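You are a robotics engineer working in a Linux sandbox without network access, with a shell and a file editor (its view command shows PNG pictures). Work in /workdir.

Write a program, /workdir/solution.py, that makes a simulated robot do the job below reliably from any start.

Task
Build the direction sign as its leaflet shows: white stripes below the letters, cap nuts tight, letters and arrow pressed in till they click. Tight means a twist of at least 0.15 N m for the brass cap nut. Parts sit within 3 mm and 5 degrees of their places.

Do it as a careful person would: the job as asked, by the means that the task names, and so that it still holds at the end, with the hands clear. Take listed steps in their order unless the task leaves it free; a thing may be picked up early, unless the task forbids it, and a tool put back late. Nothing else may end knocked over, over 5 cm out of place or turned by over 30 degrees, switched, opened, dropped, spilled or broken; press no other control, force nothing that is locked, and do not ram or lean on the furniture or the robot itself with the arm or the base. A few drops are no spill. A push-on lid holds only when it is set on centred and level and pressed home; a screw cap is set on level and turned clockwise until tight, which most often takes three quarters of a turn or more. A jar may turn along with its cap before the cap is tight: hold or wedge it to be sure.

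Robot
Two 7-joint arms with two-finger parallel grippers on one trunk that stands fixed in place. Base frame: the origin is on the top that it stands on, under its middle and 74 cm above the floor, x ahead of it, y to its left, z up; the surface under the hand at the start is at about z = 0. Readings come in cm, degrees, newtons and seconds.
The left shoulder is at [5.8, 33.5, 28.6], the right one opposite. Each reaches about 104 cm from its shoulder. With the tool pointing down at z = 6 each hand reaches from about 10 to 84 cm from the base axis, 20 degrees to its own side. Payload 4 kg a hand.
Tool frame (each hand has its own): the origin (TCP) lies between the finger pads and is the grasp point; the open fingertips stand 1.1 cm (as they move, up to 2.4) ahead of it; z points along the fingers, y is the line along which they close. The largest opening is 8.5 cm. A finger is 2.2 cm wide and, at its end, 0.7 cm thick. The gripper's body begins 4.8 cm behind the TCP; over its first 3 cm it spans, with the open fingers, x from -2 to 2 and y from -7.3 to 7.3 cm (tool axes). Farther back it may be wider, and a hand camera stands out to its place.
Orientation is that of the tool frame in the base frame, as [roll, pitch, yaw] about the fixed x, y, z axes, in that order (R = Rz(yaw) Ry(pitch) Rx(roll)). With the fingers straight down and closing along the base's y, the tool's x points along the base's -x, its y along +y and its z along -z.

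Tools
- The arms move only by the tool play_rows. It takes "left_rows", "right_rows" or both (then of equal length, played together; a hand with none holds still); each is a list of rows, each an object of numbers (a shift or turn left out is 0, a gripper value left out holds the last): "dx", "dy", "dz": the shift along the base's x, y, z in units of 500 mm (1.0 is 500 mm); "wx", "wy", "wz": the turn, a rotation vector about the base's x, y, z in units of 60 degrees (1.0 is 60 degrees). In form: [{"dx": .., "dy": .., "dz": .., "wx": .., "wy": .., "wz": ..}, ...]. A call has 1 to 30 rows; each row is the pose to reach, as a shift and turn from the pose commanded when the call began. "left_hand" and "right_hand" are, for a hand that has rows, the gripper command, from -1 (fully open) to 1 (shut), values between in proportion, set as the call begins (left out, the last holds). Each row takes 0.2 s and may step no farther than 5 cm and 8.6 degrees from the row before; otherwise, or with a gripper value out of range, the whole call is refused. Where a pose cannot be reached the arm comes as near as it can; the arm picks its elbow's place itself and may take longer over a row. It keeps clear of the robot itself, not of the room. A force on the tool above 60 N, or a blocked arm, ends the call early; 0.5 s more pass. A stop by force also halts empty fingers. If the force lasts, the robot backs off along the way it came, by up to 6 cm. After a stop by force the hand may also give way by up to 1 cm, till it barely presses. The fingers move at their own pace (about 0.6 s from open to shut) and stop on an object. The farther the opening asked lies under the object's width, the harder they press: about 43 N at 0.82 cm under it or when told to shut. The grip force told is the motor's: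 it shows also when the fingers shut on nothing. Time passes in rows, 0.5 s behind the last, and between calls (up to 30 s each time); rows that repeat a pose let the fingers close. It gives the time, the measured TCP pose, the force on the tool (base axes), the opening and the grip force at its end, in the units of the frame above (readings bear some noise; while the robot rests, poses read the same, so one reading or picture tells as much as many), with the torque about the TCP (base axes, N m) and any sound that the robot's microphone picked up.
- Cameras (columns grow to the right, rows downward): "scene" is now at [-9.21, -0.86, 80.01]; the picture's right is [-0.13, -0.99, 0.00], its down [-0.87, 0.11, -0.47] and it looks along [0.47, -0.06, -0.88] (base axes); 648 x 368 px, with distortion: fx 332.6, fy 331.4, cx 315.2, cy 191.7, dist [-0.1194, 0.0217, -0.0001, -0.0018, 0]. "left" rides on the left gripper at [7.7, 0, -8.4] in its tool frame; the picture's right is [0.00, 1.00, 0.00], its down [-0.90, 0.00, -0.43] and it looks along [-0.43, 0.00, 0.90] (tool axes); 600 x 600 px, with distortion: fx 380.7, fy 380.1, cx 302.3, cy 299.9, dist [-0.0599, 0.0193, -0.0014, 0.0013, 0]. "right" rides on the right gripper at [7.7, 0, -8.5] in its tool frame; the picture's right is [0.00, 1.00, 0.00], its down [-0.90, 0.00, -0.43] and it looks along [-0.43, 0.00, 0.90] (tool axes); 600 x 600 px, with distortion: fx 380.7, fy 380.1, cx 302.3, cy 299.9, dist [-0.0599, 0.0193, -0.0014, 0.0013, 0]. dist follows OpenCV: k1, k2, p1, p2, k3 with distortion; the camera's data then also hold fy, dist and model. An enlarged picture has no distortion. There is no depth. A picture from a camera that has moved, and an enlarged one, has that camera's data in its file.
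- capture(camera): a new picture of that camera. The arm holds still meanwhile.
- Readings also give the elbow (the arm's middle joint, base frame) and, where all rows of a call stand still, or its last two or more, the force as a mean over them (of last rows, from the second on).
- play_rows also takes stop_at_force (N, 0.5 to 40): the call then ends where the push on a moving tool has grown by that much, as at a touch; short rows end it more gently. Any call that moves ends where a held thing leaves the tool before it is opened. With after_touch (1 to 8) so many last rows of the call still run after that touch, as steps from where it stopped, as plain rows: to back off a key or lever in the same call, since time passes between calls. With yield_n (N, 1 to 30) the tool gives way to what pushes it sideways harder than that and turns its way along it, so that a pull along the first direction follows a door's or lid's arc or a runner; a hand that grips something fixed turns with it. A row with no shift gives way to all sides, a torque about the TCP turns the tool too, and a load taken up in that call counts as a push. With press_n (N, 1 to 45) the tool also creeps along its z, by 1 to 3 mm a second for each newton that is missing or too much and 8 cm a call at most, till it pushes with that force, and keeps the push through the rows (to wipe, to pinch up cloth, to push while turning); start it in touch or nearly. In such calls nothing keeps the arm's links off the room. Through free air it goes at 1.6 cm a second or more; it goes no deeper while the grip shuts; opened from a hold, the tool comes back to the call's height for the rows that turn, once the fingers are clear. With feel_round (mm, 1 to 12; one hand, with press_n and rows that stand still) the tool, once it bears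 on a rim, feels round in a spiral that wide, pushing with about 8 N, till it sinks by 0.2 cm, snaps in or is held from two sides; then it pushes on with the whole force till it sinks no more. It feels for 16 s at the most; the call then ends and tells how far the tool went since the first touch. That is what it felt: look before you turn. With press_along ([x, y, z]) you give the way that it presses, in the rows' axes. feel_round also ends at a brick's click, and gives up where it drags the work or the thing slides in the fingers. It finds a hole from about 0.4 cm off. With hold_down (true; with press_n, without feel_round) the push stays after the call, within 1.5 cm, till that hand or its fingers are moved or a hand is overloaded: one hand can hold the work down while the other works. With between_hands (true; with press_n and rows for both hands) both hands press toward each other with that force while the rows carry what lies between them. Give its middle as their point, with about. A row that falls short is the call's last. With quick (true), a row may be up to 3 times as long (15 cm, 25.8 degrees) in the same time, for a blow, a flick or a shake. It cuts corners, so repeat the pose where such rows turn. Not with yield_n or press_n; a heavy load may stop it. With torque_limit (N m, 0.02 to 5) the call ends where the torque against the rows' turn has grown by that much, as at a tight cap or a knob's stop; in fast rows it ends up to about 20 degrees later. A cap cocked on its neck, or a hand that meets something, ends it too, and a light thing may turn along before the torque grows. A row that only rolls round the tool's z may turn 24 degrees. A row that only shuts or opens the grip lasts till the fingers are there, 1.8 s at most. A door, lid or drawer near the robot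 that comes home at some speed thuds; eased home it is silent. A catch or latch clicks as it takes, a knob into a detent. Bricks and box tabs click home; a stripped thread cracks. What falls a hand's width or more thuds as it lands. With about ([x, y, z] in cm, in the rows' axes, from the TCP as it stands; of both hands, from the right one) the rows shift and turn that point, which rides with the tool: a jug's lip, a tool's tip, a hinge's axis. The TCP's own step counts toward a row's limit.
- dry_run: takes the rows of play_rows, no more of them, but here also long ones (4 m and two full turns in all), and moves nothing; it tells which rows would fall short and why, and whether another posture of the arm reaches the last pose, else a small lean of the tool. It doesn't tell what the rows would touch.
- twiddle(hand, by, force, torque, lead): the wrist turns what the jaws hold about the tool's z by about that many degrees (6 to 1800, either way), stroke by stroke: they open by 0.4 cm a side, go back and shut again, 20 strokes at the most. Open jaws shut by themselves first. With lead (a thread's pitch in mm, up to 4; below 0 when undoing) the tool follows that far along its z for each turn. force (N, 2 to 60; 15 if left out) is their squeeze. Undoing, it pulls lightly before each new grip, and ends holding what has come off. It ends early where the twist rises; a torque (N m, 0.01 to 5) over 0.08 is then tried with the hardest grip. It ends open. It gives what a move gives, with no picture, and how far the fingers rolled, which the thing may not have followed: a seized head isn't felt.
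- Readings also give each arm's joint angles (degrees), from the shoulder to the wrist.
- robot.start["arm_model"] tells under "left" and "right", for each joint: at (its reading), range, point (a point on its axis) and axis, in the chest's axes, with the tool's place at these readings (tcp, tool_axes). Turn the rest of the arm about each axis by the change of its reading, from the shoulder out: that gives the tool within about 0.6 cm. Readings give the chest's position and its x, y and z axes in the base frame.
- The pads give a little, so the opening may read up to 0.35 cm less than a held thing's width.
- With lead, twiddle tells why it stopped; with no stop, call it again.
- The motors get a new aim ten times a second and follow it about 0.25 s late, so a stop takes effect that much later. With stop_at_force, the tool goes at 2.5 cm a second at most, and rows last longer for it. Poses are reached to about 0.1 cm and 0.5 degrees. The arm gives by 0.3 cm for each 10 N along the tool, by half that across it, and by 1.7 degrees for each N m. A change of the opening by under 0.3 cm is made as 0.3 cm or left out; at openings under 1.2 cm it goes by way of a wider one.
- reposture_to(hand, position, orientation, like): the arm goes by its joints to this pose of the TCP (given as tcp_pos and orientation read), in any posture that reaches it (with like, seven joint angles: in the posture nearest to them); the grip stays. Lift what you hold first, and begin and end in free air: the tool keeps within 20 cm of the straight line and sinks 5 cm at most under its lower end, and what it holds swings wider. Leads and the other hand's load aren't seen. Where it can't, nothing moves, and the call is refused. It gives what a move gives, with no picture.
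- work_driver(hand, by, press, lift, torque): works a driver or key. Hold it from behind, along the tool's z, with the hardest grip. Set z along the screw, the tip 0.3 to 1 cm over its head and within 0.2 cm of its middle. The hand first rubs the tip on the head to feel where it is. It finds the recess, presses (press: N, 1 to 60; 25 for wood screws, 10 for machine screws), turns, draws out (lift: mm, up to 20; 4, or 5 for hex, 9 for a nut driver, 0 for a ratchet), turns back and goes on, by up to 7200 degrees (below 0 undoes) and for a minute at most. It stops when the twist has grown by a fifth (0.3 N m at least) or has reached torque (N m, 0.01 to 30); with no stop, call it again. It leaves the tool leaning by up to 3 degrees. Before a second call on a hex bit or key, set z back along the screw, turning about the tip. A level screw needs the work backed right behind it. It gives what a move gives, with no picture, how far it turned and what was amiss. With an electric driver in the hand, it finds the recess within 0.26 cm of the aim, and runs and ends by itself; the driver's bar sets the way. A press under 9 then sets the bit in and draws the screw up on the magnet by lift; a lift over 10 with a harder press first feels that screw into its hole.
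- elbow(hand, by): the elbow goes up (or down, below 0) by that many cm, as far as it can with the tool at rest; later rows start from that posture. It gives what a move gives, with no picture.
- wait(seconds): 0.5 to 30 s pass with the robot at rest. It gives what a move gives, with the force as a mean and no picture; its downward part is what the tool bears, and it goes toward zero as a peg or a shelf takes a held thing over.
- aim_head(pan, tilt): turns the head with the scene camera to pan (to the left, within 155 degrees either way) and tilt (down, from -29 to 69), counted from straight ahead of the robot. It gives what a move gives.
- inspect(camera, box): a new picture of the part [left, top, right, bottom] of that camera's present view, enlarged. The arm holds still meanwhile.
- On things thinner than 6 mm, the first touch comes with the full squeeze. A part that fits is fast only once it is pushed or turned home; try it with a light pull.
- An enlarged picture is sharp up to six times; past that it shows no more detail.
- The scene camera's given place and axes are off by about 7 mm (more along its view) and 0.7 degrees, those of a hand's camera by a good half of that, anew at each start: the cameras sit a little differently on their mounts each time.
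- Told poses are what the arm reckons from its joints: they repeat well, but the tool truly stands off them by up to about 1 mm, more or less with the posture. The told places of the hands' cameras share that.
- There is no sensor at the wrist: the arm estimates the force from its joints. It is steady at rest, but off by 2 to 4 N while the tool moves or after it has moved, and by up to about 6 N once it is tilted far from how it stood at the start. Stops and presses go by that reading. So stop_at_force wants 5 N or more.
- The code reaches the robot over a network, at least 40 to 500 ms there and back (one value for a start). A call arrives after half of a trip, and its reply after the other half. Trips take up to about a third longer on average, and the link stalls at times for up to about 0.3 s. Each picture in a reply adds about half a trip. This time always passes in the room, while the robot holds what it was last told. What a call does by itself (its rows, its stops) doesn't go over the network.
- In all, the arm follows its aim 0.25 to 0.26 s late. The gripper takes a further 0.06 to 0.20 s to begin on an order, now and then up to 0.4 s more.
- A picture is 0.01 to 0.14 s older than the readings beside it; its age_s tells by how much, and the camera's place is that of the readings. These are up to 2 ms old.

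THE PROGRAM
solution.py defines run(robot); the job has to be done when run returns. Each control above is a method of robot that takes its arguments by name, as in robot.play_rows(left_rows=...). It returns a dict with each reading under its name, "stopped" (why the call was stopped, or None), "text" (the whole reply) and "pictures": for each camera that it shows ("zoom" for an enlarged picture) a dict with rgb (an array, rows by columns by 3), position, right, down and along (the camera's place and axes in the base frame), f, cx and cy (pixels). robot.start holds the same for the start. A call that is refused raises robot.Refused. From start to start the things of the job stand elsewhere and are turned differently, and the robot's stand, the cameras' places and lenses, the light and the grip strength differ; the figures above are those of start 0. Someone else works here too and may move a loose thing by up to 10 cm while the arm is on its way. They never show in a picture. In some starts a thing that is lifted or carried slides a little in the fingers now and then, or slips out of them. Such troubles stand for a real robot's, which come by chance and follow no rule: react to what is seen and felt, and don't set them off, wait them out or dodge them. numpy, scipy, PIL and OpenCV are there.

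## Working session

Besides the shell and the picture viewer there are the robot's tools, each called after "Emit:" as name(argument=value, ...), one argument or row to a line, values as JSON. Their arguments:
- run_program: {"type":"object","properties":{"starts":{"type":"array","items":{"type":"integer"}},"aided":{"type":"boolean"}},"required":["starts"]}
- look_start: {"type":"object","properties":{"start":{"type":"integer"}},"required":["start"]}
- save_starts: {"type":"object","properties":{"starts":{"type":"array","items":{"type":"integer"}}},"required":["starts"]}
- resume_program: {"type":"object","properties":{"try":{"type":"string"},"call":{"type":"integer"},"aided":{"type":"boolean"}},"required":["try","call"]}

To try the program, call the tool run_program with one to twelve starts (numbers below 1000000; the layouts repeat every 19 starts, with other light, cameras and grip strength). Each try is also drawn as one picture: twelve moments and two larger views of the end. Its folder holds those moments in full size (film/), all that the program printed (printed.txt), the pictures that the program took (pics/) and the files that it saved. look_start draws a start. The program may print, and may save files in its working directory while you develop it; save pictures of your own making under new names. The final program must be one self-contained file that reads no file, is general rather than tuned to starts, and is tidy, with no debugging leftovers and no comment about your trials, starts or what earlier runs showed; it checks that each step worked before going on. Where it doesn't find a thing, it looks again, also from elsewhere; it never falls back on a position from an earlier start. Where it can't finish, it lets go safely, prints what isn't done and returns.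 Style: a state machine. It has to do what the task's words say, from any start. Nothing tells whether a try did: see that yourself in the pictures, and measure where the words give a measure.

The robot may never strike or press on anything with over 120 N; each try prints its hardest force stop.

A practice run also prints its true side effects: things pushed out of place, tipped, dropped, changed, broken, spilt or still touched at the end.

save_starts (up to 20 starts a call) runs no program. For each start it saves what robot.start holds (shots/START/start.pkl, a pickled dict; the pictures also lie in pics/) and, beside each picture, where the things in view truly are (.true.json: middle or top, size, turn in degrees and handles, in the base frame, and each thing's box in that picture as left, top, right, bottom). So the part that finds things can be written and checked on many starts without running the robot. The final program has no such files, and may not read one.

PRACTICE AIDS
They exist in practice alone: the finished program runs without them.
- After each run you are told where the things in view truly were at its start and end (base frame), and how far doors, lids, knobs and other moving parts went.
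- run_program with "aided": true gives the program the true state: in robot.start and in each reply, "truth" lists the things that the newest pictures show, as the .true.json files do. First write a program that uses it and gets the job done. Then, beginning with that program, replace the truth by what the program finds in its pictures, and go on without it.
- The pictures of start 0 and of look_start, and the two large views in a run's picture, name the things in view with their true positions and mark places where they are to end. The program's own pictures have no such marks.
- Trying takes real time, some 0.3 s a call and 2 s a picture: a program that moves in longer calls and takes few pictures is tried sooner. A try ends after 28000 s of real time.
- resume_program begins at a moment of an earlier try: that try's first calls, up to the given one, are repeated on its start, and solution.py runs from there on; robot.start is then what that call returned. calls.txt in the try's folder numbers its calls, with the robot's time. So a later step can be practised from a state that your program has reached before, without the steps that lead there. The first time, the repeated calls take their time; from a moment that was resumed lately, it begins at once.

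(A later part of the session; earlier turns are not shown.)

```bash
cd /workdir && cat src/30_body.py src/40_shapes.py
```

```text
# ---------------------------------------------------------------- the room

LEAFLET_WIDTH, LEAFLET_TOP = 42.0, (13.9, 26.2)        # its top edge is so far behind and above its foot
TRAVEL_FLOOR = 5.4          # fingertips and loads travel above this height, clear of studs and nuts


class Trouble(Exception):
    """A step did not work."""


class Room:
    """What the arms have to keep away from, as far as it has been seen."""

    def __init__(self):
        self.table = None       # lowest and highest x and y; walls stand at the far and the right edge
        self.leaflet = None     # frame in the middle of its foot, x pointing away from the reader

    def on_table(self, points, margin=0.0):
        low, high = self.table
        return ((points[..., :2] > low + margin) & (points[..., :2] < high - margin)).all(axis=-1)

    def gap(self, points):
        """Distance of points from the walls and the leaflet, less a margin."""
        gaps = np.full(points.shape[:-1], 100.0)
        if self.table is not None:
            low, high = self.table
            gaps = np.minimum(high[0] - points[..., 0], points[..., 1] - low[1]) - 2.0
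        if self.leaflet is not None:
            x, y, z = np.moveaxis(apply(inverse(self.leaflet), points), -1, 0)
            sine, cosine = unit(LEAFLET_TOP)
            front = np.maximum(z * sine - x * cosine, z - LEAFLET_TOP[1] - 1)
            beside = np.abs(y) - LEAFLET_WIDTH / 2
            outside = np.hypot(np.maximum(front, 0), np.maximum(beside, 0))
            gaps = np.minimum(gaps, outside + np.minimum(np.maximum(front, beside), 0) - 0.8)
        return gaps


# ---------------------------------------------------------------- moving

def sphere_gaps(centres, radii, others):
    spans = np.linalg.norm(centres[:, :, None] - others[..., None, :, :3], axis=-1)
    return (spans - radii[:, None] - others[..., None, :, 3]).min(axis=(1, 2))


def subdivide(start, poses, step=4.8):
    """Poses from start through the given ones, no farther apart than a row may be."""
    rows = []
    for target in poses:
        offset, twist = target[:3, 3] - start[:3, 3], turn_vector(target[:3, :3] @ start[:3, :3].T)
        count = max(1, math.ceil(max(np.linalg.norm(offset) / step, np.linalg.norm(twist) / 8.3)))
        rows += [pose(start[:3, 3] + offset * k / count, turn(twist * k / count) @ start[:3, :3])
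                 for k in range(1, count + 1)]
        start = target
    return rows


class Body:
    """The robot: its readings, safe movements and pictures. One arm works while the other is parked."""

    def __init__(self, robot):
        self.robot = robot
        self.reading = robot.start
        self.tools = {hand: tool_pose(robot.start, hand) for hand in HANDS}
        self.aims = dict(self.tools)        # the commanded poses, which rows refer to
        self.arms = {hand: Arm(hand, robot.start) for hand in HANDS}
        self.room = Room()
        self.parked = set()
        self.random = np.random.default_rng(0)
        self.cameras = {name: Camera(name, robot.start) for name in ("scene",) + HANDS}

    def tool(self, hand):
        return self.tools[hand]

    def posture(self, hand):
        return np.array(self.reading[hand + "_joint angles"])

    def opening(self, hand):
        return self.reading[hand + "_gripper_width"]

    def force(self, hand):
        return np.array(self.reading[hand + "_force"])

    def call(self, control, **arguments):
        try:
            self.reading = getattr(self.robot, control)(**arguments)
        except self.robot.Refused as refusal:
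            raise Trouble(f"{control} was refused: {refusal}")
        self.tools = {hand: tool_pose(self.reading, hand) for hand in HANDS}
        if "hand" in arguments:
            self.aims[arguments["hand"]] = self.tools[arguments["hand"]]
        return self.reading

    def aim_head(self, pan, tilt):
        if np.abs(np.subtract(self.reading["head pan, tilt"], (pan, tilt))).max() > 0.5:
            self.call("aim_head", pan=pan, tilt=tilt)

    def parking(self, hand):
        return np.array([0, -25, 0, 75, 0, 108, np.clip(self.posture(hand)[6], -130, 130)], float)

    def clearance(self, hand, postures, floor=None, other_parked=True):
        """For each posture, the room left to the table, the furniture and the robot itself."""
        arm = self.arms[hand]
        other = HANDS[hand == "left"]
        centres, radii = arm.spheres(postures)
        others, other_radii = self.arms[other].spheres(
            self.parking(other) if other_parked and other not in self.parked else self.posture(other))
        robot = np.concatenate([MAST_SPHERES, self.arms[other].foot_spheres, np.c_[others[0], other_radii]])
        upper_arm = np.concatenate([centres[:, :4], np.broadcast_to(radii[:4, None], (len(centres), 4, 1))], axis=2)
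        links, hand_end = len(LINK_SPHERES), len(LINK_SPHERES) + len(HAND_SPHERES)
        gaps = [(self.room.gap(centres) - radii)[:, 1:].min(axis=1),
                (centres[:, :hand_end, 2] - radii[:hand_end]).min(axis=1),
                (centres[:, 1:links, 2] - radii[1:links]).min(axis=1) - TRAVEL_FLOOR,
                sphere_gaps(centres[:, 1:], radii[1:], robot) - 1.0,
                sphere_gaps(centres[:, links - 2:], radii[links - 2:], arm.foot_spheres) - 1.0,
                sphere_gaps(centres[:, links - 1:], radii[links - 1:], upper_arm) - 1.0]
        if floor is not None:
            tips = apply_each(arm.chain(postures)[2], (0, 0, 2.5))[:, 2]
            gaps += [tips - floor, (centres[:, links:, 2] - np.minimum(radii[links:], 1.5)).min(axis=1) - floor]
        return np.min(gaps, axis=0)

    def reach(self, hand, poses, floor=None):
        """The best posture at the first pose from which the hand gets to all of them, and its cost."""
        arm = self.arms[hand]
        postures, swivels = arm.postures_for(poses[0])
        if not len(postures):
            return None, math.inf
        costs, reached = np.abs(swivels) / 25, np.ones(len(postures), bool)
        later = postures
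        for target in poses:
            later, there = arm.settle(later, target)
            clearance, room = self.clearance(hand, later, floor), arm.limit_room(later)
            floor = None
            reached &= there & (clearance > 0) & (room > 2)
            costs += (np.maximum(12 - room, 0) / 4 + np.maximum(1.5 - clearance, 0) / 2) / len(poses)
            if not reached.any():
                return None, math.inf
        best = np.argmin(np.where(reached, costs, math.inf))
        return postures[best], costs[best]

    def play(self, hand, poses, opening=None, **options):
        """Plays tool poses as rows; returns why it stopped early, if it did."""
        for first in range(0, len(poses), 30):
            start, rows = self.aims[hand], []
            for target in poses[first:first + 30]:
                offset = (target[:3, 3] - start[:3, 3]) / 50
                twist = turn_vector(target[:3, :3] @ start[:3, :3].T) / 60
                rows.append(dict(zip(("dx", "dy", "dz", "wx", "wy", "wz"), map(float, (*offset, *twist)))))
            if opening is not None:
                options[hand + "_hand"] = float(np.clip(1 - 2 * opening / FULL_OPENING, -1, 1))
            stopped = self.call("play_rows", **{hand + "_rows": rows}, **options)["stopped"]
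            lag = twist_between(target, self.tool(hand))
            lost = stopped or "press_n" in options or np.linalg.norm(lag[:3]) > 1
            self.aims[hand] = self.tool(hand) if lost else twisted(target, 0.3 * lag)
            if stopped:
                return stopped
        return None

    def grip(self, hand, opening, rows=3):
        self.play(hand, [self.aims[hand]] * rows, opening)
        return self.opening(hand)

    def line(self, hand, *poses, step=4.0, opening=None, **options):
        """Moves straight through the poses; returns why it stopped early, if it did."""
        return self.play(hand, subdivide(self.aims[hand], poses, step), opening, **options)

    def move(self, hand, *poses, step=4.0, opening=None):
        """Moves straight through the poses, which have to be reached."""
        stopped = self.line(hand, *poses, step=step, opening=opening)
        if stopped or distance(self.tool(hand), poses[-1]) > 0.6:
            raise Trouble(f"the {hand} hand fell short of its pose: {stopped or 'out of reach'}")

    def trim(self, hand, target, within=0.04):
        """Takes out what is left sideways between the tool and a pose that it has nearly reached."""
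        for _ in range(4):
            left = (target - self.tool(hand))[:2, 3]
            DEBUG("trim", left.round(3), level=2)
            if np.linalg.norm(left) < within:
                break
            self.play(hand, [shift(*0.6 * left) @ self.aims[hand]] * 2)
            self.aims[hand] = target

    def can_follow(self, hand, poses, floor=None, margin=0.0):
        postures = self.arms[hand].follow(self.posture(hand), subdivide(self.tool(hand), poses))
        return postures is not None and self.clearance(hand, postures, floor, False).min() > margin

    def reposture(self, hand, posture):
        target = self.arms[hand].chain(posture)[2][0]
        angles = Rotation.from_matrix(target[:3, :3]).as_euler("xyz", degrees=True)
        reply = self.call("reposture_to", hand=hand, position=target[:3, 3].tolist(),
                          orientation=angles.tolist(), like=posture.tolist())
        if reply["stopped"]:
            raise Trouble(f"the {hand} arm was stopped: {reply['stopped']}")

    @staticmethod
    def between(first, second, step=3.0):
        return np.linspace(first, second, 2 + int(np.abs(second - first).max() / step))

    def joint_path(self, hand, goal):
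        """Postures to pass on a clear way to the goal posture."""
        start = self.posture(hand)
        least = min(0.0, *(self.clearance(hand, np.array([start, goal]), TRAVEL_FLOOR, False) - 0.1))

        def clear(first, second):
            return self.clearance(hand, self.between(first, second), TRAVEL_FLOOR, False).min() > least

        if clear(start, goal):
            return [goal]
        raised = np.array([0, -8, 0, -4, 0, 12, 0.0])
        drawn_in = np.array([0, 8, 0, 118, 0, 54, 0.0])
        own = np.array([1, 0, 0, 0, 0, 0, 1])
        vias = [(start + goal) / 2 + k * raised for k in (0.5, 1, 2)]
        for end in (start, goal, (start + goal) / 2):
            vias += [end + k * raised for k in (0.5, 1.5)] + [own * end + drawn_in + k * raised for k in (0, 1.5)]
        for _ in range(60):
            middle = start + (goal - start) * self.random.uniform(size=7)
            vias.append(middle + self.random.uniform(0, 2.5) * raised + self.random.normal(size=7) * (20, 6, 15, 8, 10, 6, 25))
        vias = np.array(vias)
        vias = vias[(self.arms[hand].limit_room(vias) > 3) & (self.clearance(hand, vias, TRAVEL_FLOOR, False) > 0.5)]
        lengths = np.linalg.norm(vias - start, axis=1) + np.linalg.norm(vias - goal, axis=1)
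        leaving, arriving = [], []
        for via in vias[np.argsort(lengths)]:
            leaves, arrives = clear(start, via), clear(via, goal)
            if leaves and arrives:
                return [via, goal]
            leaving += [via] * bool(leaves)
            arriving += [via] * bool(arrives)
        for first in leaving[:8]:
            for second in arriving[:8]:
                if clear(first, second):
                    return [first, second, goal]
        raise Trouble(f"no clear way for the {hand} arm")

    def go_to_posture(self, hand, goal, opening=None):
        """Follows a clear joint path: by rows where the arm keeps to it by itself, else by its joints."""
        arm = self.arms[hand]
        for via in self.joint_path(hand, goal):
            tools = arm.chain(self.between(self.posture(hand), via, 0.5))[2]
            poses = [self.tool(hand)]
            for tool, ahead in zip(tools, tools[1:]):
                if distance(poses[-1], ahead) > 4.7 or np.linalg.norm(turn_vector(inverse(poses[-1]) @ ahead)) > 8.2:
                    poses.append(tool)
            poses = poses[1:] + [tools[-1]]
            planned = self.clearance(hand, self.between(self.posture(hand), via), None, False).min()
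            postures = arm.follow(self.posture(hand), poses)
            if (postures is not None and arm.limit_room(postures).min() > min(8, arm.limit_room(self.posture(hand)))
                    and np.abs(postures[-1] - via).max() < 60
                    and self.clearance(hand, postures, None, False).min() > min(planned - 0.2, 3.0)):
                stopped = self.line(hand, *poses, step=4.8, opening=opening)
                DEBUG("rows", hand, len(poses), "want", via.round(), "pred", postures[-1].round(), "got", self.posture(hand).round(), level=2)
                if stopped:
                    raise Trouble(f"the {hand} arm was stopped: {stopped}")
                if distance(self.tool(hand), poses[-1]) < 0.5:
                    continue
            DEBUG("reposture", hand, self.posture(hand).round(), via.round())
            self.reposture(hand, via)

    def raised(self, hand, tool):
        """The lowest pose straight above this one at which the hand and its load may travel."""
        spheres = np.concatenate([HAND_SPHERES, self.arms[hand].load, [(0, 0, 2.5, 0)]])
        lowest = (apply(tool, spheres[:, :3])[:, 2] - np.minimum(spheres[:, 3], 1.5)).min()
        return tool if lowest > TRAVEL_FLOOR else shift(z=TRAVEL_FLOOR + 0.5 - lowest) @ tool

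    def rise(self, hand):
        above = self.raised(hand, self.tool(hand))
        if distance(above, self.tool(hand)) > 0.1:
            self.move(hand, above, step=2.5)

    def park(self, hand):
        if hand not in self.parked:
            self.rise(hand)
            self.go_to_posture(hand, self.parking(hand))
            self.parked.add(hand)

    def travel(self, hand, target, then=(), opening=None):
        """Goes to a pose in free air, in a posture from which the poses in `then` can be reached."""
        self.park(HANDS[hand == "left"])
        self.parked.discard(hand)
        self.rise(hand)
        above = self.raised(hand, target)
        poses = [above, target, *then]
        near = distance(self.tool(hand), above) < 15
        if not (near and self.can_follow(hand, poses) and self.can_follow(hand, [above], TRAVEL_FLOOR - 0.5)):
            posture, _ = self.reach(hand, poses)
            if posture is None:
                raise Trouble(f"the {hand} hand cannot reach its pose")
            self.go_to_posture(hand, posture, opening)
            if not self.can_follow(hand, poses):
                self.reposture(hand, posture)
        self.move(hand, above, target, opening=opening)

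    def picture(self, name, box=None):
        """A picture, or an enlarged part of it, with what the robot and the leaflet cover in it."""
        if box is None:
            data = self.robot.capture(camera=name)["pictures"][name]
        else:
            data = self.robot.inspect(camera=name, box=[int(v) for v in box])["pictures"]["zoom"]
        picture = Picture(self.cameras[name], data)
        if name in HANDS:
            self.tools[name] = picture.told @ inverse(picture.camera.mount)
        return self.covered(picture)

    def foreseen(self, hand, tool, posture):
        """A stand-in for the picture that a hand camera would take with the other arm parked."""
        picture = copy.copy(self.cameras[hand].first)
        picture.told = tool @ self.cameras[hand].mount
        other = HANDS[hand == "left"]
        return self.covered(picture, {hand: posture, other: self.parking(other)}, tool)

    def covered(self, picture, postures=None, tool=None):
        picture.cover, spheres = [], [MAST_SPHERES[MAST_SPHERES[:, 2] < 70]]
        for hand, arm in self.arms.items():
            posture = postures[hand] if postures else self.posture(hand)
            spheres += [arm.foot_spheres, arm.outline_spheres(posture, hand != picture.camera.name)]
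        picture.spheres = np.concatenate(spheres)
        if self.room.leaflet is not None:
            picture.cover.append((SHAPES["leaflet"], self.room.leaflet @ spin(x=90)))
        if picture.camera.name in HANDS:
            tool = self.tool(picture.camera.name) if tool is None else tool
            opening = self.opening(picture.camera.name)
            picture.cover += [(SHAPES["finger"], tool @ spin(z=side) @ shift(0, opening / 2, finger_reach(opening)))
                              for side in (0, 180)] + [(SHAPES["palm"], tool)]
        return picture

    def view_of(self, hand, point, radius):
        """An enlarged picture of the ball round a point, from where the hand camera is."""
        return self.picture(hand, self.cameras[hand].box_round(self.tool(hand), point, radius))

    def viewpoint(self, hand, point, away, yaw, tilt=0.0):
        """The tool pose from which the hand camera has a point clear of the fingers, so far away."""
        tool = pointing_down((0, 0, 0), yaw, tilt)
        return pose(point - apply(self.cameras[hand].on(tool), away * unit((0, -0.2, 1)))) @ tool

# ---------------------------------------------------------------- the shapes of the parts

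def circle(radius, centre=(0, 0), corners=32):
    angles = np.arange(corners) * 2 * math.pi / corners
    return np.c_[np.cos(angles), np.sin(angles)] * radius + centre


def rectangle(length, width, centre=(0, 0)):
    return np.array([(-1, -1), (1, -1), (1, 1), (-1, 1)]) * (length / 2, width / 2) + centre


def mirrored(half, axis):
    """The outline made of a half and its mirror image."""
    half = np.array(half, float)
    other = half[::-1] * ((-1, 1) if axis == "y" else (1, -1))
    return np.array([*half, *(point for point in other if not np.isclose(half, point).all(axis=1).any())])


def along_outline(outline, spacing):
    """Evenly spread points on an outline, with the outline's direction at each."""
    points, directions = [], []
    for start, end in zip(outline, np.roll(outline, -1, axis=0)):
        count = max(1, round(np.linalg.norm(end - start) / spacing))
        points.append(start + (end - start) * (np.arange(count)[:, None] + 0.5) / count)
        directions.append(np.tile(unit(end - start), (count, 1)))
    return np.concatenate(points), np.concatenate(directions)


class Prism:
    """An anticlockwise outline drawn up from bottom to top, with outlines marked on its top."""

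    def __init__(self, outline, bottom, top, spacing=0.15, marks=(), ends=(True, True)):
        self.outline, self.bottom, self.top = np.array(outline, float), bottom, top
        self.low, self.high = self.outline.min(axis=0), self.outline.max(axis=0)
        self.cell = (self.high - self.low + 2).max() / 300
        columns, rows = np.ceil((self.high - self.low + 2) / self.cell).astype(int)
        inside = np.zeros((rows, columns), np.uint8)
        cv2.fillPoly(inside, [np.round((self.outline - self.low + 1) / self.cell * 16).astype(np.int32)], 1, shift=4)
        self.field = self.cell * (cv2.distanceTransform(1 - inside, cv2.DIST_L2, 5)
                                  - np.maximum(cv2.distanceTransform(inside, cv2.DIST_L2, 5) - 1, 0))
        rows = []

        def add(points, directions, one_face, other_face, sharp):
            rows.append(np.column_stack([np.broadcast_to(value, (len(points), 3)) for value in
                                         (points, directions, one_face, other_face)] + [np.full(len(points), sharp)]))

        points, directions = (np.pad(value, ((0, 0), (0, 1))) for value in along_outline(self.outline, spacing))
        for height, face, shown in zip((bottom, top), (-UP, UP), ends):
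            if shown:
                add(points + height * UP, directions, np.cross(directions, UP), face, True)
        normals = np.cross(np.pad(unit(np.roll(self.outline, -1, axis=0) - self.outline), ((0, 0), (0, 1))), UP)
        count = max(1, round((top - bottom) / min(spacing, 0.25)))
        heights = bottom + (top - bottom) * (np.arange(count) + 0.5) / count
        for corner, before, after in zip(self.outline, np.roll(normals, 1, axis=0), normals):
            add(np.c_[np.tile(corner, (count, 1)), heights], UP, before, after, before @ after < 0.9)
        for mark in marks:
            points, directions = (np.pad(value, ((0, 0), (0, 1))) for value in along_outline(np.array(mark), spacing))
            add(points + top * UP, directions, UP, UP, True)
        self.edges = np.concatenate(rows)

    def moved(self, offset):
        prism = copy.copy(self)
        prism.outline, prism.low, prism.high = (value + offset[:2] for value in (self.outline, self.low, self.high))
        prism.bottom, prism.top = self.bottom + offset[2], self.top + offset[2]
        prism.edges = self.edges + np.pad(offset, (0, 10))
        return prism

    def across(self, points):
        """Signed distance from the outline."""
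        index = np.round((points[..., :2] - self.low + 1) / self.cell)
        within = np.clip(index, 0, np.array(self.field.shape[::-1]) - 1).astype(int)
        return self.field[within[..., 1], within[..., 0]] + np.linalg.norm(index - within, axis=-1) * self.cell

    def gap(self, points):
        across, beyond = self.across(points), np.maximum(self.bottom - points[..., 2], points[..., 2] - self.top)
        return np.hypot(np.maximum(across, 0), np.maximum(beyond, 0)) + np.minimum(np.maximum(across, beyond), 0)

    def hides(self, points, eye, grow=0.0):
        """Which points the prism, grown by so much, hides from the eye."""
        rays = eye - points
        rays[np.abs(rays) < 1e-6] = 1e-6
        low, high = np.r_[self.low, self.bottom + 0.01] - grow, np.r_[self.high, self.top - 0.01] + grow
        first, second = (low - points) / rays, (high - points) / rays
        enter, leave = np.maximum(np.minimum(first, second).max(axis=1), 0), np.maximum(first, second).min(axis=1)
        hidden = leave > enter
        steps = enter[hidden, None] + (leave - enter)[hidden, None] * np.linspace(0.03, 0.97, 9)
        passed = points[hidden, None] + steps[..., None] * rays[hidden, None]
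        hidden[hidden] = self.across(passed).min(axis=1) < grow - 0.02 - self.cell / 2
        return hidden


class Shape:
    """A rigid thing made of prisms. Its origin is on its underside."""

    def __init__(self, *prisms):
        self.prisms = prisms
        self.edges = np.concatenate([prism.edges for prism in prisms])
        self.corners = np.concatenate([np.c_[prism.outline, np.full(len(prism.outline), height)]
                                       for prism in prisms for height in (prism.bottom, prism.top)])
        self.outline, self.top = prisms[0].outline, prisms[0].top
        self.low, self.high = self.corners.min(axis=0), self.corners.max(axis=0)
        self.middle = np.array([0, 0, (prisms[0].bottom + self.top) / 2])
        self.radius = np.linalg.norm(self.corners - self.middle, axis=1).max()

    def filling(self):
        """Points evenly spread through the shape."""
        axes = [np.arange(low + 0.03, high, 0.11) for low, high in zip(self.low, self.high)]
        points = np.stack(np.meshgrid(*axes), axis=-1).reshape(-1, 3)
        return points[self.gap(points) < 0.01]

    def skin(self):
        return self.filling[self.gap(self.filling) > -0.13]

    def gap(self, points):
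        return np.min([prism.gap(points) for prism in self.prisms], axis=0)

    def hides(self, points, eye, grow=0.0):
        return np.any([prism.hides(points, eye, grow) for prism in self.prisms], axis=0)

    def edges_seen_from(self, eye):
        """Points on the edges that show from a place, and the edges' directions."""
        rays = unit(eye - self.edges[:, :3])
        one, other = (np.sum(rays * self.edges[:, k:k + 3], axis=1) for k in (6, 9))
        edges = self.edges[np.where(self.edges[:, 12] > 0, np.maximum(one, other) > 0.1, one * other < 0)]
        edges = edges[~self.hides(edges[:, :3], eye)]
        return edges[:, :3], edges[:, 3:6]


PLATE_TOP, STUD_TOP, BARREL_HEIGHT, SLAT_THICKNESS, NUT_HEIGHT = 1.2, 4.3, 1.8, 0.6, 1.4
LETTER_THICKNESS, PIN_LENGTH, BOARD_TOP, REST_TOP, PLATE_ROUNDING = 1.2, 0.8, 1.4, 1.6, 0.12
STUD_ALONG, ROW_ACROSS = 12.2, {"green": 4.5, "blue": -4.5}
STUDS = [(along, across) for across in ROW_ACROSS.values() for along in (-STUD_ALONG, STUD_ALONG)]

# For each letter: its slat, its place along the slat, its two pins and its outline.
LETTERS = {
    "E": ("green", -5.55, [(-1.05, 1.5), (0.8, -1.65)],
          mirrored([(-1.5, -2.1), (1.5, -2.1), (1.5, -1.2), (-0.6, -1.2), (-0.6, -0.45), (1.2, -0.45)], "x")),
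    "X": ("green", -1.25, [(-0.82, -1.5), (0.82, 1.5)],
          mirrored([(0, -1.0), (0.6, -2.1), (1.7, -2.1), (0.55, 0), (1.7, 2.1), (0.6, 2.1), (0, 1.0)], "y")),
    "I": ("green", 2.15, [(0, -1.4), (0, 1.4)], rectangle(1.2, 4.2)),
    "T": ("green", 5.45, [(-1.0, 1.65), (0, -1.5)],
          mirrored([(0.45, -2.1), (0.45, 1.2), (1.6, 1.2), (1.6, 2.1)], "y")),
    "W": ("blue", -5.3, [(-1.8, 1.5), (1.2, -1.4)],
          mirrored([(0, 0.4), (0.6, -2.1), (1.6, -2.1), (2.6, 2.1), (1.6, 2.1), (1.1, -0.1), (0.5, 2.1)], "y")),
    "C": ("blue", 0.0, [(-1.05, -0.6), (1.0, 1.65)],
          mirrored([(-1.6, -1.3), (-0.8, -2.1), (1.6, -2.1), (1.6, -1.2), (-0.4, -1.2), (-0.7, -0.9)], "x")),
    "arrow": ("blue", 5.3, [(-1.4, 0), (1.7, 0)],
              mirrored([(-2.6, -0.6), (0.2, -0.6), (0.2, -1.9), (2.6, 0)], "x")),
}
STRIPE = rectangle(21, 0.35, (0, -2.5))
BOARD_HOLES = [(-10.8, 4.02), (-9.83, -2.87), (-7.62, -4.87), (-2.73, -5.18), (2.12, -4.78), (5.26, -2.94), (-7.65, 4.98),
               (-4.26, 4.88), (-2.73, -2.08), (-1.24, 3.18), (2.36, 2.9), (8.88, 4.0), (11.7, 4.0), (5.22, 5.93)]


def slat_shape(colour):
    marks = [circle(0.35, (along, 0), 16) for along in (-STUD_ALONG, STUD_ALONG)] + [STRIPE]
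    marks += [circle(0.235, (place + x, y), 12) for slat, place, pins, _ in LETTERS.values() if slat == colour for x, y in pins]
    return Shape(Prism(rectangle(28, 5.8), 0, SLAT_THICKNESS, 0.4, marks))


def letter_shape(pins, outline):
    return Shape(Prism(outline, 0, LETTER_THICKNESS),
                 *(Prism(circle(0.2, pin, 20), -0.5, 0, 0.1, ends=(False, False)) for pin in pins),
                 *(Prism(circle(0.12, pin, 20), -PIN_LENGTH, -0.65, 0.2, ends=(False, False)) for pin in pins))


def stud_prisms(centre):
    return (Prism(circle(0.3, centre, 20), PLATE_TOP, STUD_TOP - 0.15, 0.1),
            Prism(circle(0.2, centre, 12), STUD_TOP - 0.05, STUD_TOP, ends=(False, True)))


SHAPES = {name: letter_shape(pins, outline) for name, (_, _, pins, outline) in LETTERS.items()}
SHAPES.update(
    green=slat_shape("green"), blue=slat_shape("blue"),
    barrel=Shape(Prism(circle(0.94), 0, BARREL_HEIGHT, marks=[circle(0.34, corners=20)])),
    nut=Shape(Prism(circle(1.095, corners=40), 0, 1.17)),
    stripe=Shape(Prism(STRIPE, SLAT_THICKNESS - 0.1, SLAT_THICKNESS, 1.0)),
    rest=Shape(Prism(rectangle(2.4, 5.8), 0, REST_TOP, 1.0)),
    finger=Shape(Prism(rectangle(FINGER_WIDTH, 0.85, (0, 0.425)), -4.0, 0, 1.0),
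                 Prism(rectangle(1.8, 0.8, (0, 1.2)), -4.0, -0.6, 1.0),
                 Prism(rectangle(3.0, 3.0, (0, 1.9)), -8.0, -3.3, 1.0),
                 Prism(rectangle(3.0, 3.2, (0, 5.0)), -8.0, -4.3, 1.0)),
    palm=Shape(Prism(rectangle(4.6, 12), -9.0, -4.6, 1.0)),
    leaflet=Shape(Prism([(0, 0), (16, 0), LEAFLET_TOP], -LEAFLET_WIDTH / 2, LEAFLET_WIDTH / 2, 1.0)),
    stud=Shape(*stud_prisms((0, 0))),
    board=Shape(Prism(rectangle(28, 16), 0, BOARD_TOP, 0.6, [circle(0.34, hole, 12) for hole in BOARD_HOLES])),
    plate=Shape(Prism(rectangle(31, 18), 0, PLATE_TOP - PLATE_ROUNDING, 0.6), *(prism for stud in STUDS for prism in stud_prisms(stud))))
```

```bash
cd /workdir && cat src/45_fitting.py src/50_bench.py src/55_grasps.py
```

```text
# ---------------------------------------------------------------- fitting shapes to pictures

FREE = (5, 5, 5, 60, 60, 60)                # how far a fit may leave its guess: x, y, z and the turns about them
LEVEL = (5, 5, 0.1, 0.3, 0.3, 60)
COARSE_TO_FINE = (0.3, 0.2, 0.13, 0.08, 0.05, 0.03, 0.02)


class Edges:
    """The colour edges that a picture shows near the edges of a shape at a pose."""

    def __init__(self, picture, shape, frame, reach, cover=()):
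        self.picture = picture
        local, directions = shape.edges_seen_from(apply(inverse(frame), picture.eye))
        points = apply(frame, local)
        pixels = picture.project(points)
        along = (picture.project(points + 0.01 * directions @ frame[:3, :3].T) - pixels) * 100
        self.scale = picture.scale(points.mean(axis=0)) if len(points) else 1.0
        keep = picture.shows(points, cover) & (np.linalg.norm(along, axis=1) > 0.25 * self.scale)
        self.local, self.pixels, along = local[keep], pixels[keep], unit(along[keep])
        self.normals = along[:, ::-1] * (1, -1)
        self.width = max(reach * self.scale, 0.7)
        if not len(self.local):
            self.offsets = self.strengths = np.zeros((0, 1))
            return
        step = max(0.5, self.width / 6)
        offsets = np.arange(-17, 18) * step
        lines = self.pixels[:, None] + offsets[:, None] * self.normals[:, None]
        blur = float(np.clip(step, 1.0, 2.5))
        colours = sum(picture.sample(lines + k * blur * along[:, None], blur) for k in (-1.5, 0, 1.5)) / 3
        slope = np.linalg.norm(colours[:, 2:] - colours[:, :-2], axis=2) / (2 * step) * math.hypot(blur, 0.8)
        before, peak, after = slope[:, :-2], slope[:, 1:-1], slope[:, 2:]
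        self.offsets = offsets[2:-2] + step * np.clip((after - before) / np.maximum(2 * (2 * peak - before - after), 1e-9), -0.5, 0.5)
        faint = 1.25 + 0.025 * colours[:, 2:-2].mean(axis=2)
        self.strengths = np.where((peak >= before) & (peak > after), peak ** 2 / (peak ** 2 + faint ** 2), 0)

    def match(self, frame):
        """The points, how far the picture's edges lie from them in pixels, and how sure that is."""
        points = apply(frame, self.local)
        moved = np.sum((self.picture.project(points) - self.pixels) * self.normals, axis=1)
        apart = self.offsets - moved[:, None]
        weights = self.strengths * np.exp(-0.5 * (apart / self.width) ** 2)
        total = weights.sum(axis=1)
        return points, (weights * apart).sum(axis=1) / np.maximum(total, 1e-9), np.minimum(total, 1)

    def slopes(self, points):
        """How the points' pixels move along the normals as the points move."""
        view = self.picture.frame
        local = apply(inverse(view), points)
        across = self.normals * self.picture.focal / local[:, 2:]
        return np.c_[across, -np.sum(across * local[:, :2], axis=1) / local[:, 2]] @ view[:3, :3].T


def twist_rows(slopes, points, frame):
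    """Slopes by a shift and a turn in a frame's own axes."""
    rotation = frame[:3, :3]
    return np.c_[slopes @ rotation, np.cross(points - frame[:3, 3], slopes) @ rotation * math.pi / 180]


def twist_between(first, second):
    change = inverse(first) @ second
    return np.r_[change[:3, 3], np.degrees(cv2.Rodrigues(change[:3, :3])[0][:, 0])]


def twisted(frame, twist):
    return frame @ pose(twist[:3], turn(twist[3:]))


def adjust(items, pictures, reaches=COARSE_TO_FINE, camera=None, cover=()):
    """Fits (shape, guess, freedom) items to the pictures, and with them a camera's correction if one
    is given. Returns the poses."""
    guesses = [guess for _, guess, _ in items] + ([np.eye(4)] if camera else [])
    frames = guesses[:len(items)] + ([camera.correction] if camera else [])
    stiffness = 1 / np.concatenate([freedom for _, _, freedom in items] + ([(1, 1, 1, 1, 1, 1)] if camera else [])) ** 2
    for reach in reaches:
        found = [(k, Edges(picture, item[0], frames[k], reach, cover)) for k, item in enumerate(items) for picture in pictures]
        for _ in range(3):
            normal = np.diag(stiffness)
            pull = -stiffness * np.concatenate([twist_between(*pair) for pair in zip(guesses, frames)])
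            for k, edges in found:
                points, apart, sure = edges.match(frames[k])
                slopes = edges.slopes(points)
                rows = np.zeros((len(points), len(pull)))
                rows[:, 6 * k:6 * k + 6] = twist_rows(slopes, points, frames[k])
                if camera:
                    rows[:, -6:] = -twist_rows(slopes, points, edges.picture.frame)
                weights = sure / (1.5 * edges.width) ** 2
                normal += rows.T @ (rows * weights[:, None])
                pull += rows.T @ (apart * weights)
            change = np.linalg.solve(normal, pull).reshape(-1, 6)
            frames = [twisted(frame, twist) for frame, twist in zip(frames, change)]
            if camera:
                camera.correction = frames[-1]
    return frames[:len(items)]


def support(shape, frame, pictures, cover=(), reach=0.03):
    """How much of a shape's edges the pictures bear out, from 0 to 1."""
    shares = []
    for picture in pictures:
        sure = Edges(picture, shape, frame, reach, cover).match(frame)[2]
        shares.append(sure.sum() / max(len(sure), 25))
    return float(np.mean(shares))


def fit(shape, guess, pictures, freedom=FREE, reaches=COARSE_TO_FINE, cover=()):
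    frame, = adjust([(shape, guess, np.array(freedom, float))], pictures, reaches, cover=cover)
    return frame, support(shape, frame, pictures, cover)


# ---------------------------------------------------------------- what lies on the table

ROUND = ("barrel", "nut")
KIT = {"barrel": 4, "nut": 4, **dict.fromkeys(LETTERS, 1)}
ORDER = ("barrel", "green", "blue", "nut", "I", "E", "X", "T", "W", "C", "arrow")
SLAT_LEVEL = PLATE_TOP + BARREL_HEIGHT


def seats(kind):
    """Where parts of this kind belong, relative to the plate."""
    if kind in ROUND:
        return [shift(*stud, PLATE_TOP if kind == "barrel" else SLAT_LEVEL + SLAT_THICKNESS) for stud in STUDS]
    if kind in ROW_ACROSS:
        return [shift(0, ROW_ACROSS[kind], SLAT_LEVEL)]
    colour, place = LETTERS[kind][:2]
    return [seats(colour)[0] @ shift(place, 0, SLAT_THICKNESS)]


def entry_depth(kind):
    """How far above its seat a part meets its studs or holes."""
    return PIN_LENGTH if kind in LETTERS else STUD_TOP - seats(kind)[0][2, 3]


class Part:
    def __init__(self, kind, frame):
        self.kind, self.shape, self.frame = kind, SHAPES[kind], frame
        self.worth = 1.0        # how well the picture matched
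        self.failures = 0

    @property
    def middle(self):
        return apply(self.frame, self.shape.middle)


def equivalents(kind, frame):
    """The poses in which a part of this kind looks the same as in the given one."""
    if kind in ("X", "I"):
        return [frame, frame @ spin(z=180)]
    if kind not in ROUND:
        return [frame]
    axis = frame[:3, 2]
    level = unit(np.cross(UP, axis)) if abs(axis[2]) < 0.98 else unit(np.cross(axis, (1, 0, 0)))
    frame = pose(frame[:3, 3], np.c_[np.cross(level, axis), level, axis])
    frames = [frame @ spin(z=angle) for angle in range(0, 360, 30)]
    if kind == "barrel":
        frames += [other @ shift(z=BARREL_HEIGHT) @ spin(y=180) for other in frames]
    return frames


class Bench:
    """The things on the table, as far as they have been seen."""

    def __init__(self):
        self.fixtures = []      # the wooden board and the slats' rests
        self.plate = None
        self.loose = []
        self.built = []         # the parts on the plate; their frames are relative to it

    def fitted(self):
        """The built parts where they now are."""
        return [Part(part.kind, self.plate.frame @ part.frame) for part in self.built]

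    def studs(self):
        return [Part("stud", self.plate.frame @ shift(*stud)) for stud in STUDS] if self.plate else []

    def sign(self):
        """Shapes and poses of the plate and of what is built on it."""
        return [(part.shape, part.frame) for part in [self.plate] + self.fitted()] if self.plate else []

    def whole_sign(self):
        """The plate and what is built on it as one shape."""
        return Shape(*self.plate.shape.prisms, *(part.shape.prisms[0].moved(part.frame[:3, 3]) for part in self.built))

    def of_kind(self, kind):
        return [part for part in self.loose if part.kind == kind]

    def free_seats(self, kind):
        taken = [part.middle for part in self.built if part.kind == kind]
        return [seat for seat in seats(kind) if all(np.linalg.norm(seat[:3, 3] - middle) > 3 for middle in taken)]

    def next_kind(self):
        return next((kind for kind in ORDER if self.free_seats(kind)), None)

    def wanted(self):
        """The kinds of small parts that are not built in yet, with their numbers."""
        left = {kind: count - sum(part.kind == kind for part in self.built) for kind, count in KIT.items()}
        return {kind: count for kind, count in left.items() if count}

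    def missing(self):
        return [kind for kind, count in self.wanted().items() if len(self.of_kind(kind)) < count]

    def things(self, without=None):
        return [(part.shape, part.frame) for part in self.fixtures + self.loose if part is not without] + self.sign()

    def gap(self, points, without=None, matters=3.0):
        """Distance of points from the table and the things on it, right as far as it matters."""
        gaps = points[..., 2].copy()
        middle = points.reshape(-1, 3).mean(axis=0)
        spread = np.linalg.norm(points - middle, axis=-1).max()
        for shape, frame in self.things(without):
            back = inverse(frame)
            if box_gap(apply(back, middle), shape.low, shape.high) < spread + matters:
                gaps = np.minimum(gaps, shape.gap(apply(back, points)))
        return gaps

# ---------------------------------------------------------------- choosing a grasp

FINGER_PLAY = 0.8           # the fingers open this much wider than the part
FINGER_MARGIN = 0.12        # and keep this far from other things
HOVER = 4.0                 # the hand comes in from this far
MOST_TILT = 51.0
FIRST_STROKE = 135          # a nut is turned by so much before it is let go for the first time
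DETOUR = 3.0                # what it costs to put a part down on the way
DEPTHS = np.arange(-2.5, 0.95, 0.05)
OFFSETS = np.arange(-2, 3) * 0.275


class Pinch:
    """Two opposite faces of a part that the fingers can hold, from the given angles round their normal."""

    def __init__(self, shape, origin, width, angles, rotation=np.eye(4), offsets=(0,), cost=0.0):
        self.frame = shift(*origin) @ rotation @ spin(y=180)
        self.width, self.angles, self.offsets, self.cost = width, angles, offsets, cost
        x, z = (values.ravel() for values in np.meshgrid(np.arange(-2.45, 2.5, 0.1), np.arange(-1.45, 1.5, 0.1)))
        self.faces = [np.c_[x, z][shape.gap(apply(self.frame, np.c_[x, np.full(len(x), side * (width / 2 - 0.05)), z])) < 0.01]
                      for side in (-1, 1)]
        self.best = self.area(0, 0, DEPTHS[-1])

    def area(self, angle, offset, depth):
        """How much of the smaller face the pads cover."""
        cosine, sine = math.cos(math.radians(angle)), math.sin(math.radians(angle))
        return min(np.sum((np.abs(x * cosine - z * sine - offset) < FINGER_WIDTH / 2) & (x * sine + z * cosine < depth))
                   for x, z in (face.T for face in self.faces))

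    def depths(self, frame, angle, gap):
        """For each of the offsets, how far past the faces' middle the fingertips may go."""
        x = np.arange(-6, 7) * 0.275
        outer = FINGER_PLAY / 2 + FINGER_THICKNESS + 0.25 * np.maximum(-DEPTHS, 0)
        y = np.array([-1, 1])[:, None, None] * (self.width / 2 + np.array([0, 0.5, 1])[:, None] * outer)
        points = np.stack(np.broadcast_arrays(x[:, None, None], y.reshape(6, -1), DEPTHS), axis=-1)
        blocked = (gap(apply(frame @ self.frame @ spin(y=angle), points)) < FINGER_MARGIN).any(axis=1)
        limits = np.where(blocked.any(axis=1), DEPTHS[blocked.argmax(axis=1)] - 0.05, DEPTHS[-1])
        return {offset: limits[np.abs(x - offset) < FINGER_WIDTH / 2 + 0.01].min() for offset in self.offsets}


class Grasp:
    def __init__(self, pinch, angle, offset, depth, flipped):
        self.pinch, self.angle, self.offset, self.depth, self.flipped = pinch, angle, offset, depth, flipped
        self.width = pinch.width
        self.tool = (pinch.frame @ spin(y=angle) @ shift(x=offset, z=depth - finger_reach(pinch.width))
                     @ spin(z=180 * flipped))
        self.quality = min(1.0, pinch.area(angle, offset, depth) / pinch.best)


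def pinches_of(kind):
    shape = SHAPES[kind]
    slight, any_way = (0, 12, -12, 24, -24), (0, 15, -15, 30, -30, 45, -45, 90, -90, 135, -135, 180)
    if kind == "barrel":
        return [Pinch(shape, (0, 0, 0.9), 1.88, any_way[:7], offsets=OFFSETS)]
    if kind == "nut":
        return [Pinch(shape, (0, 0, 0.6), 2.19, any_way, offsets=OFFSETS)]
    if kind == "I":
        return [Pinch(shape, (0, 0, 0.6), 4.2, any_way + (40, -40, 50, -50), offsets=OFFSETS),
                Pinch(shape, (0, 0, 0.6), 1.2, slight, spin(z=90), cost=1.0),
                Pinch(shape, (0, 0, 0.6), 1.2, (0, 180), spin(y=90) @ spin(z=90), cost=1.0)]
    if kind == "arrow":
        return [Pinch(shape, (-1.2, 0, 0.6), 1.2, slight)]
    if kind in LETTERS:
        return [Pinch(shape, (0.3 * (kind == "C"), 0, 0.6), 4.2, slight)]
    return [Pinch(shape, (along, 0, 0.3), 5.8, slight, cost=abs(along) / 3) for along in (0, 3, -3, 6, -6)]


PINCHES = {kind: pinches_of(kind) for kind in (*LETTERS, *ROW_ACROSS, *ROUND)}


class Transfer:
    """One hand takes a part from one pose to another; the poses are the ones that the grasp refers to."""

    def __init__(self, hand, grasp, start, goal, cost):
        self.hand, self.grasp, self.start, self.goal, self.cost = hand, grasp, start, goal, cost


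class Planner:
    """Finds transfers for a part. What it works out for one pose is kept for the next search."""

    def __init__(self, body, bench, part):
        self.body, self.bench, self.part = body, bench, part
        self.known = {}

    def gap(self, points):
        return self.bench.gap(points, self.part)

    def remembered(self, key, work_out):
            self.known[key] = work_out()

    def hand_fits(self, hand, tool, roll):
        """The arm's posture at a tool pose and its cost, if the hand is clear of the things there
        and can roll on by so much."""
        if self.body.arms[hand].span(tool) is None:
            return None, math.inf
        gaps = self.gap(apply(tool, HAND_SPHERES[:-2, :3])) - HAND_SPHERES[:-2, 3]
        if gaps.min() < 0.2:
            return None, math.inf
        posture, cost = self.body.reach(hand, [tool @ shift(z=-HOVER), shift(z=HOVER + 2) @ tool]
                                        + [tool @ spin(z=angle) for angle in range(0, roll + 1, 45)])
        return posture, cost + max(0.0, 1.5 - gaps.min())

    def options(self, frames, pinch, angle):
        """The poses in which a pinch can be had from an angle, with the tool's tilt and the depths."""
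        found = []
        for frame in frames:
            tilt = angle_between((frame @ pinch.frame @ spin(y=angle))[:3, 2], -UP)
            if tilt < MOST_TILT:
                key = (frame.round(3).tobytes(), id(pinch), angle)
                found.append((frame, tilt, self.remembered(key, lambda: pinch.depths(frame, angle, self.gap)), key))
        return found

    def transfer(self, starts, goals, straight=False, leeway=0.0, limit=math.inf, least=0.25):
        """The best transfer between any of the poses that costs less than the limit. The fingers may
        go so much leeway deeper than there is room for at the goal."""
        best = None
        ways = [(pinch.cost + abs(angle) / 60, pinch, angle) for pinch in PINCHES[self.part.kind]
                for angle in pinch.angles if not (straight and angle)]
        for base, pinch, angle in sorted(ways, key=lambda way: way[0]):
            if base >= limit:
                break
            places = self.options(goals, pinch, angle)
            picks = self.options(starts, pinch, angle) if places else []
            pairs = []
            for pick in picks:
                for place in places:
                    depths = [(offset, round(min(pick[2][offset], place[2][offset] + leeway), 2)) for offset in pinch.offsets]
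                    grasps = [self.remembered((id(pinch), angle, *depth), lambda: [Grasp(pinch, angle, *depth, flipped) for flipped in (0, 1)])
                              for depth in depths if not (straight and depth[0])]
                    both = max(grasps, key=lambda pair: pair[0].quality - 0.1 * abs(pair[0].offset))
                    if both[0].quality >= least:
                        cost = base + 6 * (1 - both[0].quality) ** 2 + (pick[1] + place[1]) / 40
                        pairs += [(cost, grasp, pick, place) for grasp in both]
            for cost, grasp, pick, place in sorted(pairs, key=lambda pair: pair[0]):
                if cost >= limit:
                    break
                for hand in HANDS:
                    ends = []
                    for (frame, _, _, key), roll in ((pick, 0), (place, FIRST_STROKE * straight)):
                        ends.append(self.remembered((hand, grasp.flipped, key), lambda: self.hand_fits(hand, frame @ grasp.tool, roll)))
                        if ends[-1][0] is None:
                            break
                    else:
                        total = cost + ends[0][1] + ends[1][1] + np.abs(ends[0][0] - ends[1][0]).max() / 300
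                        if total < limit:
                            best, limit = Transfer(hand, grasp, pick[0], place[0], total), total
        return best

    def resting_poses(self):
        """How the part can be put down on the way, with its middle over the origin."""
        kind = self.part.kind
        if kind == "I":
            return [shift(z=0.6) @ spin(y=90) @ shift(z=-0.6)]
        if kind == "nut":
            return [np.eye(4), shift(z=1.095) @ spin(y=90) @ shift(z=-0.6)]
        return [shift(z=PIN_LENGTH if kind in LETTERS else 0)]

    def free_spots(self):
        """Places on the table with room round them, the ones that both hands reach best first."""
        x, y = (values.ravel() for values in np.meshgrid(np.arange(14, 58, 2.0), np.arange(-50, 51, 2.0)))
        spots = np.c_[x, y, np.zeros(len(x))]
        ring = np.pad(circle(1, corners=12), ((0, 0), (0, 1)))
        radius = min(self.part.shape.radius, 3.2) + 1.8
        round_about = spots[:, None] + np.concatenate([ring * radius, ring * radius / 2, [(0, 0, 0)]]) + (0, 0, 0.7)
        free = (self.gap(round_about).min(axis=1) > 0.69) & (self.body.room.gap(spots + (0, 0, 12)) > 6)
        free &= self.body.room.on_table(spots, 8)
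        awkward = sum(np.abs(np.linalg.norm(spots[:, :2] - arm.shoulder[:2], axis=1) - 45) ** 2 for arm in self.body.arms.values())
        chosen = []
        for spot in spots[free][np.argsort(awkward[free])]:
            if all(np.linalg.norm(spot - other) > 7 for other in chosen):
                chosen.append(spot)
        return chosen[:14]

    def by_way_of_table(self, starts, goals, straight, leeway, limit):
        """The first of two transfers that get the part to its goal by way of a spot on the table."""
        best = None
        for spot in self.free_spots():
            for rest in self.resting_poses():
                for yaw in range(0, 360, 30) if self.part.kind not in ROUND or rest[2, 2] < 0.5 else (0,):
                    frame = pose(spot) @ spin(z=yaw) @ rest
                    if self.gap(apply(shift(z=0.3) @ frame, self.part.shape.edges[:, :3])).min() < 0.25:
                        continue
                    between = equivalents(self.part.kind, frame)
                    second = self.transfer(between, goals, straight, leeway, limit)
                    first = second and self.transfer(starts, between, limit=limit - second.cost, least=0.15)
                    if first:
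                        best, limit = first, first.cost + second.cost
                        best.cost = limit
            if best:
                break
        return best

    def plan(self, goals, straight=False, leeway=0.0):
        """The next transfer, and whether it ends at one of the goals."""
        starts = equivalents(self.part.kind, self.part.frame)
        goals = [frame for goal in goals for frame in equivalents(self.part.kind, goal)]
        direct = self.transfer(starts, goals, straight, leeway)
        if direct is None or direct.cost > DETOUR + 3:
            detour = self.by_way_of_table(starts, goals, straight, leeway, direct.cost - DETOUR if direct else math.inf)
            if detour:
                return detour, False
        if direct is None:
            raise Trouble(f"there is no way to take the {self.part.kind} to its place")
        return direct, True
```

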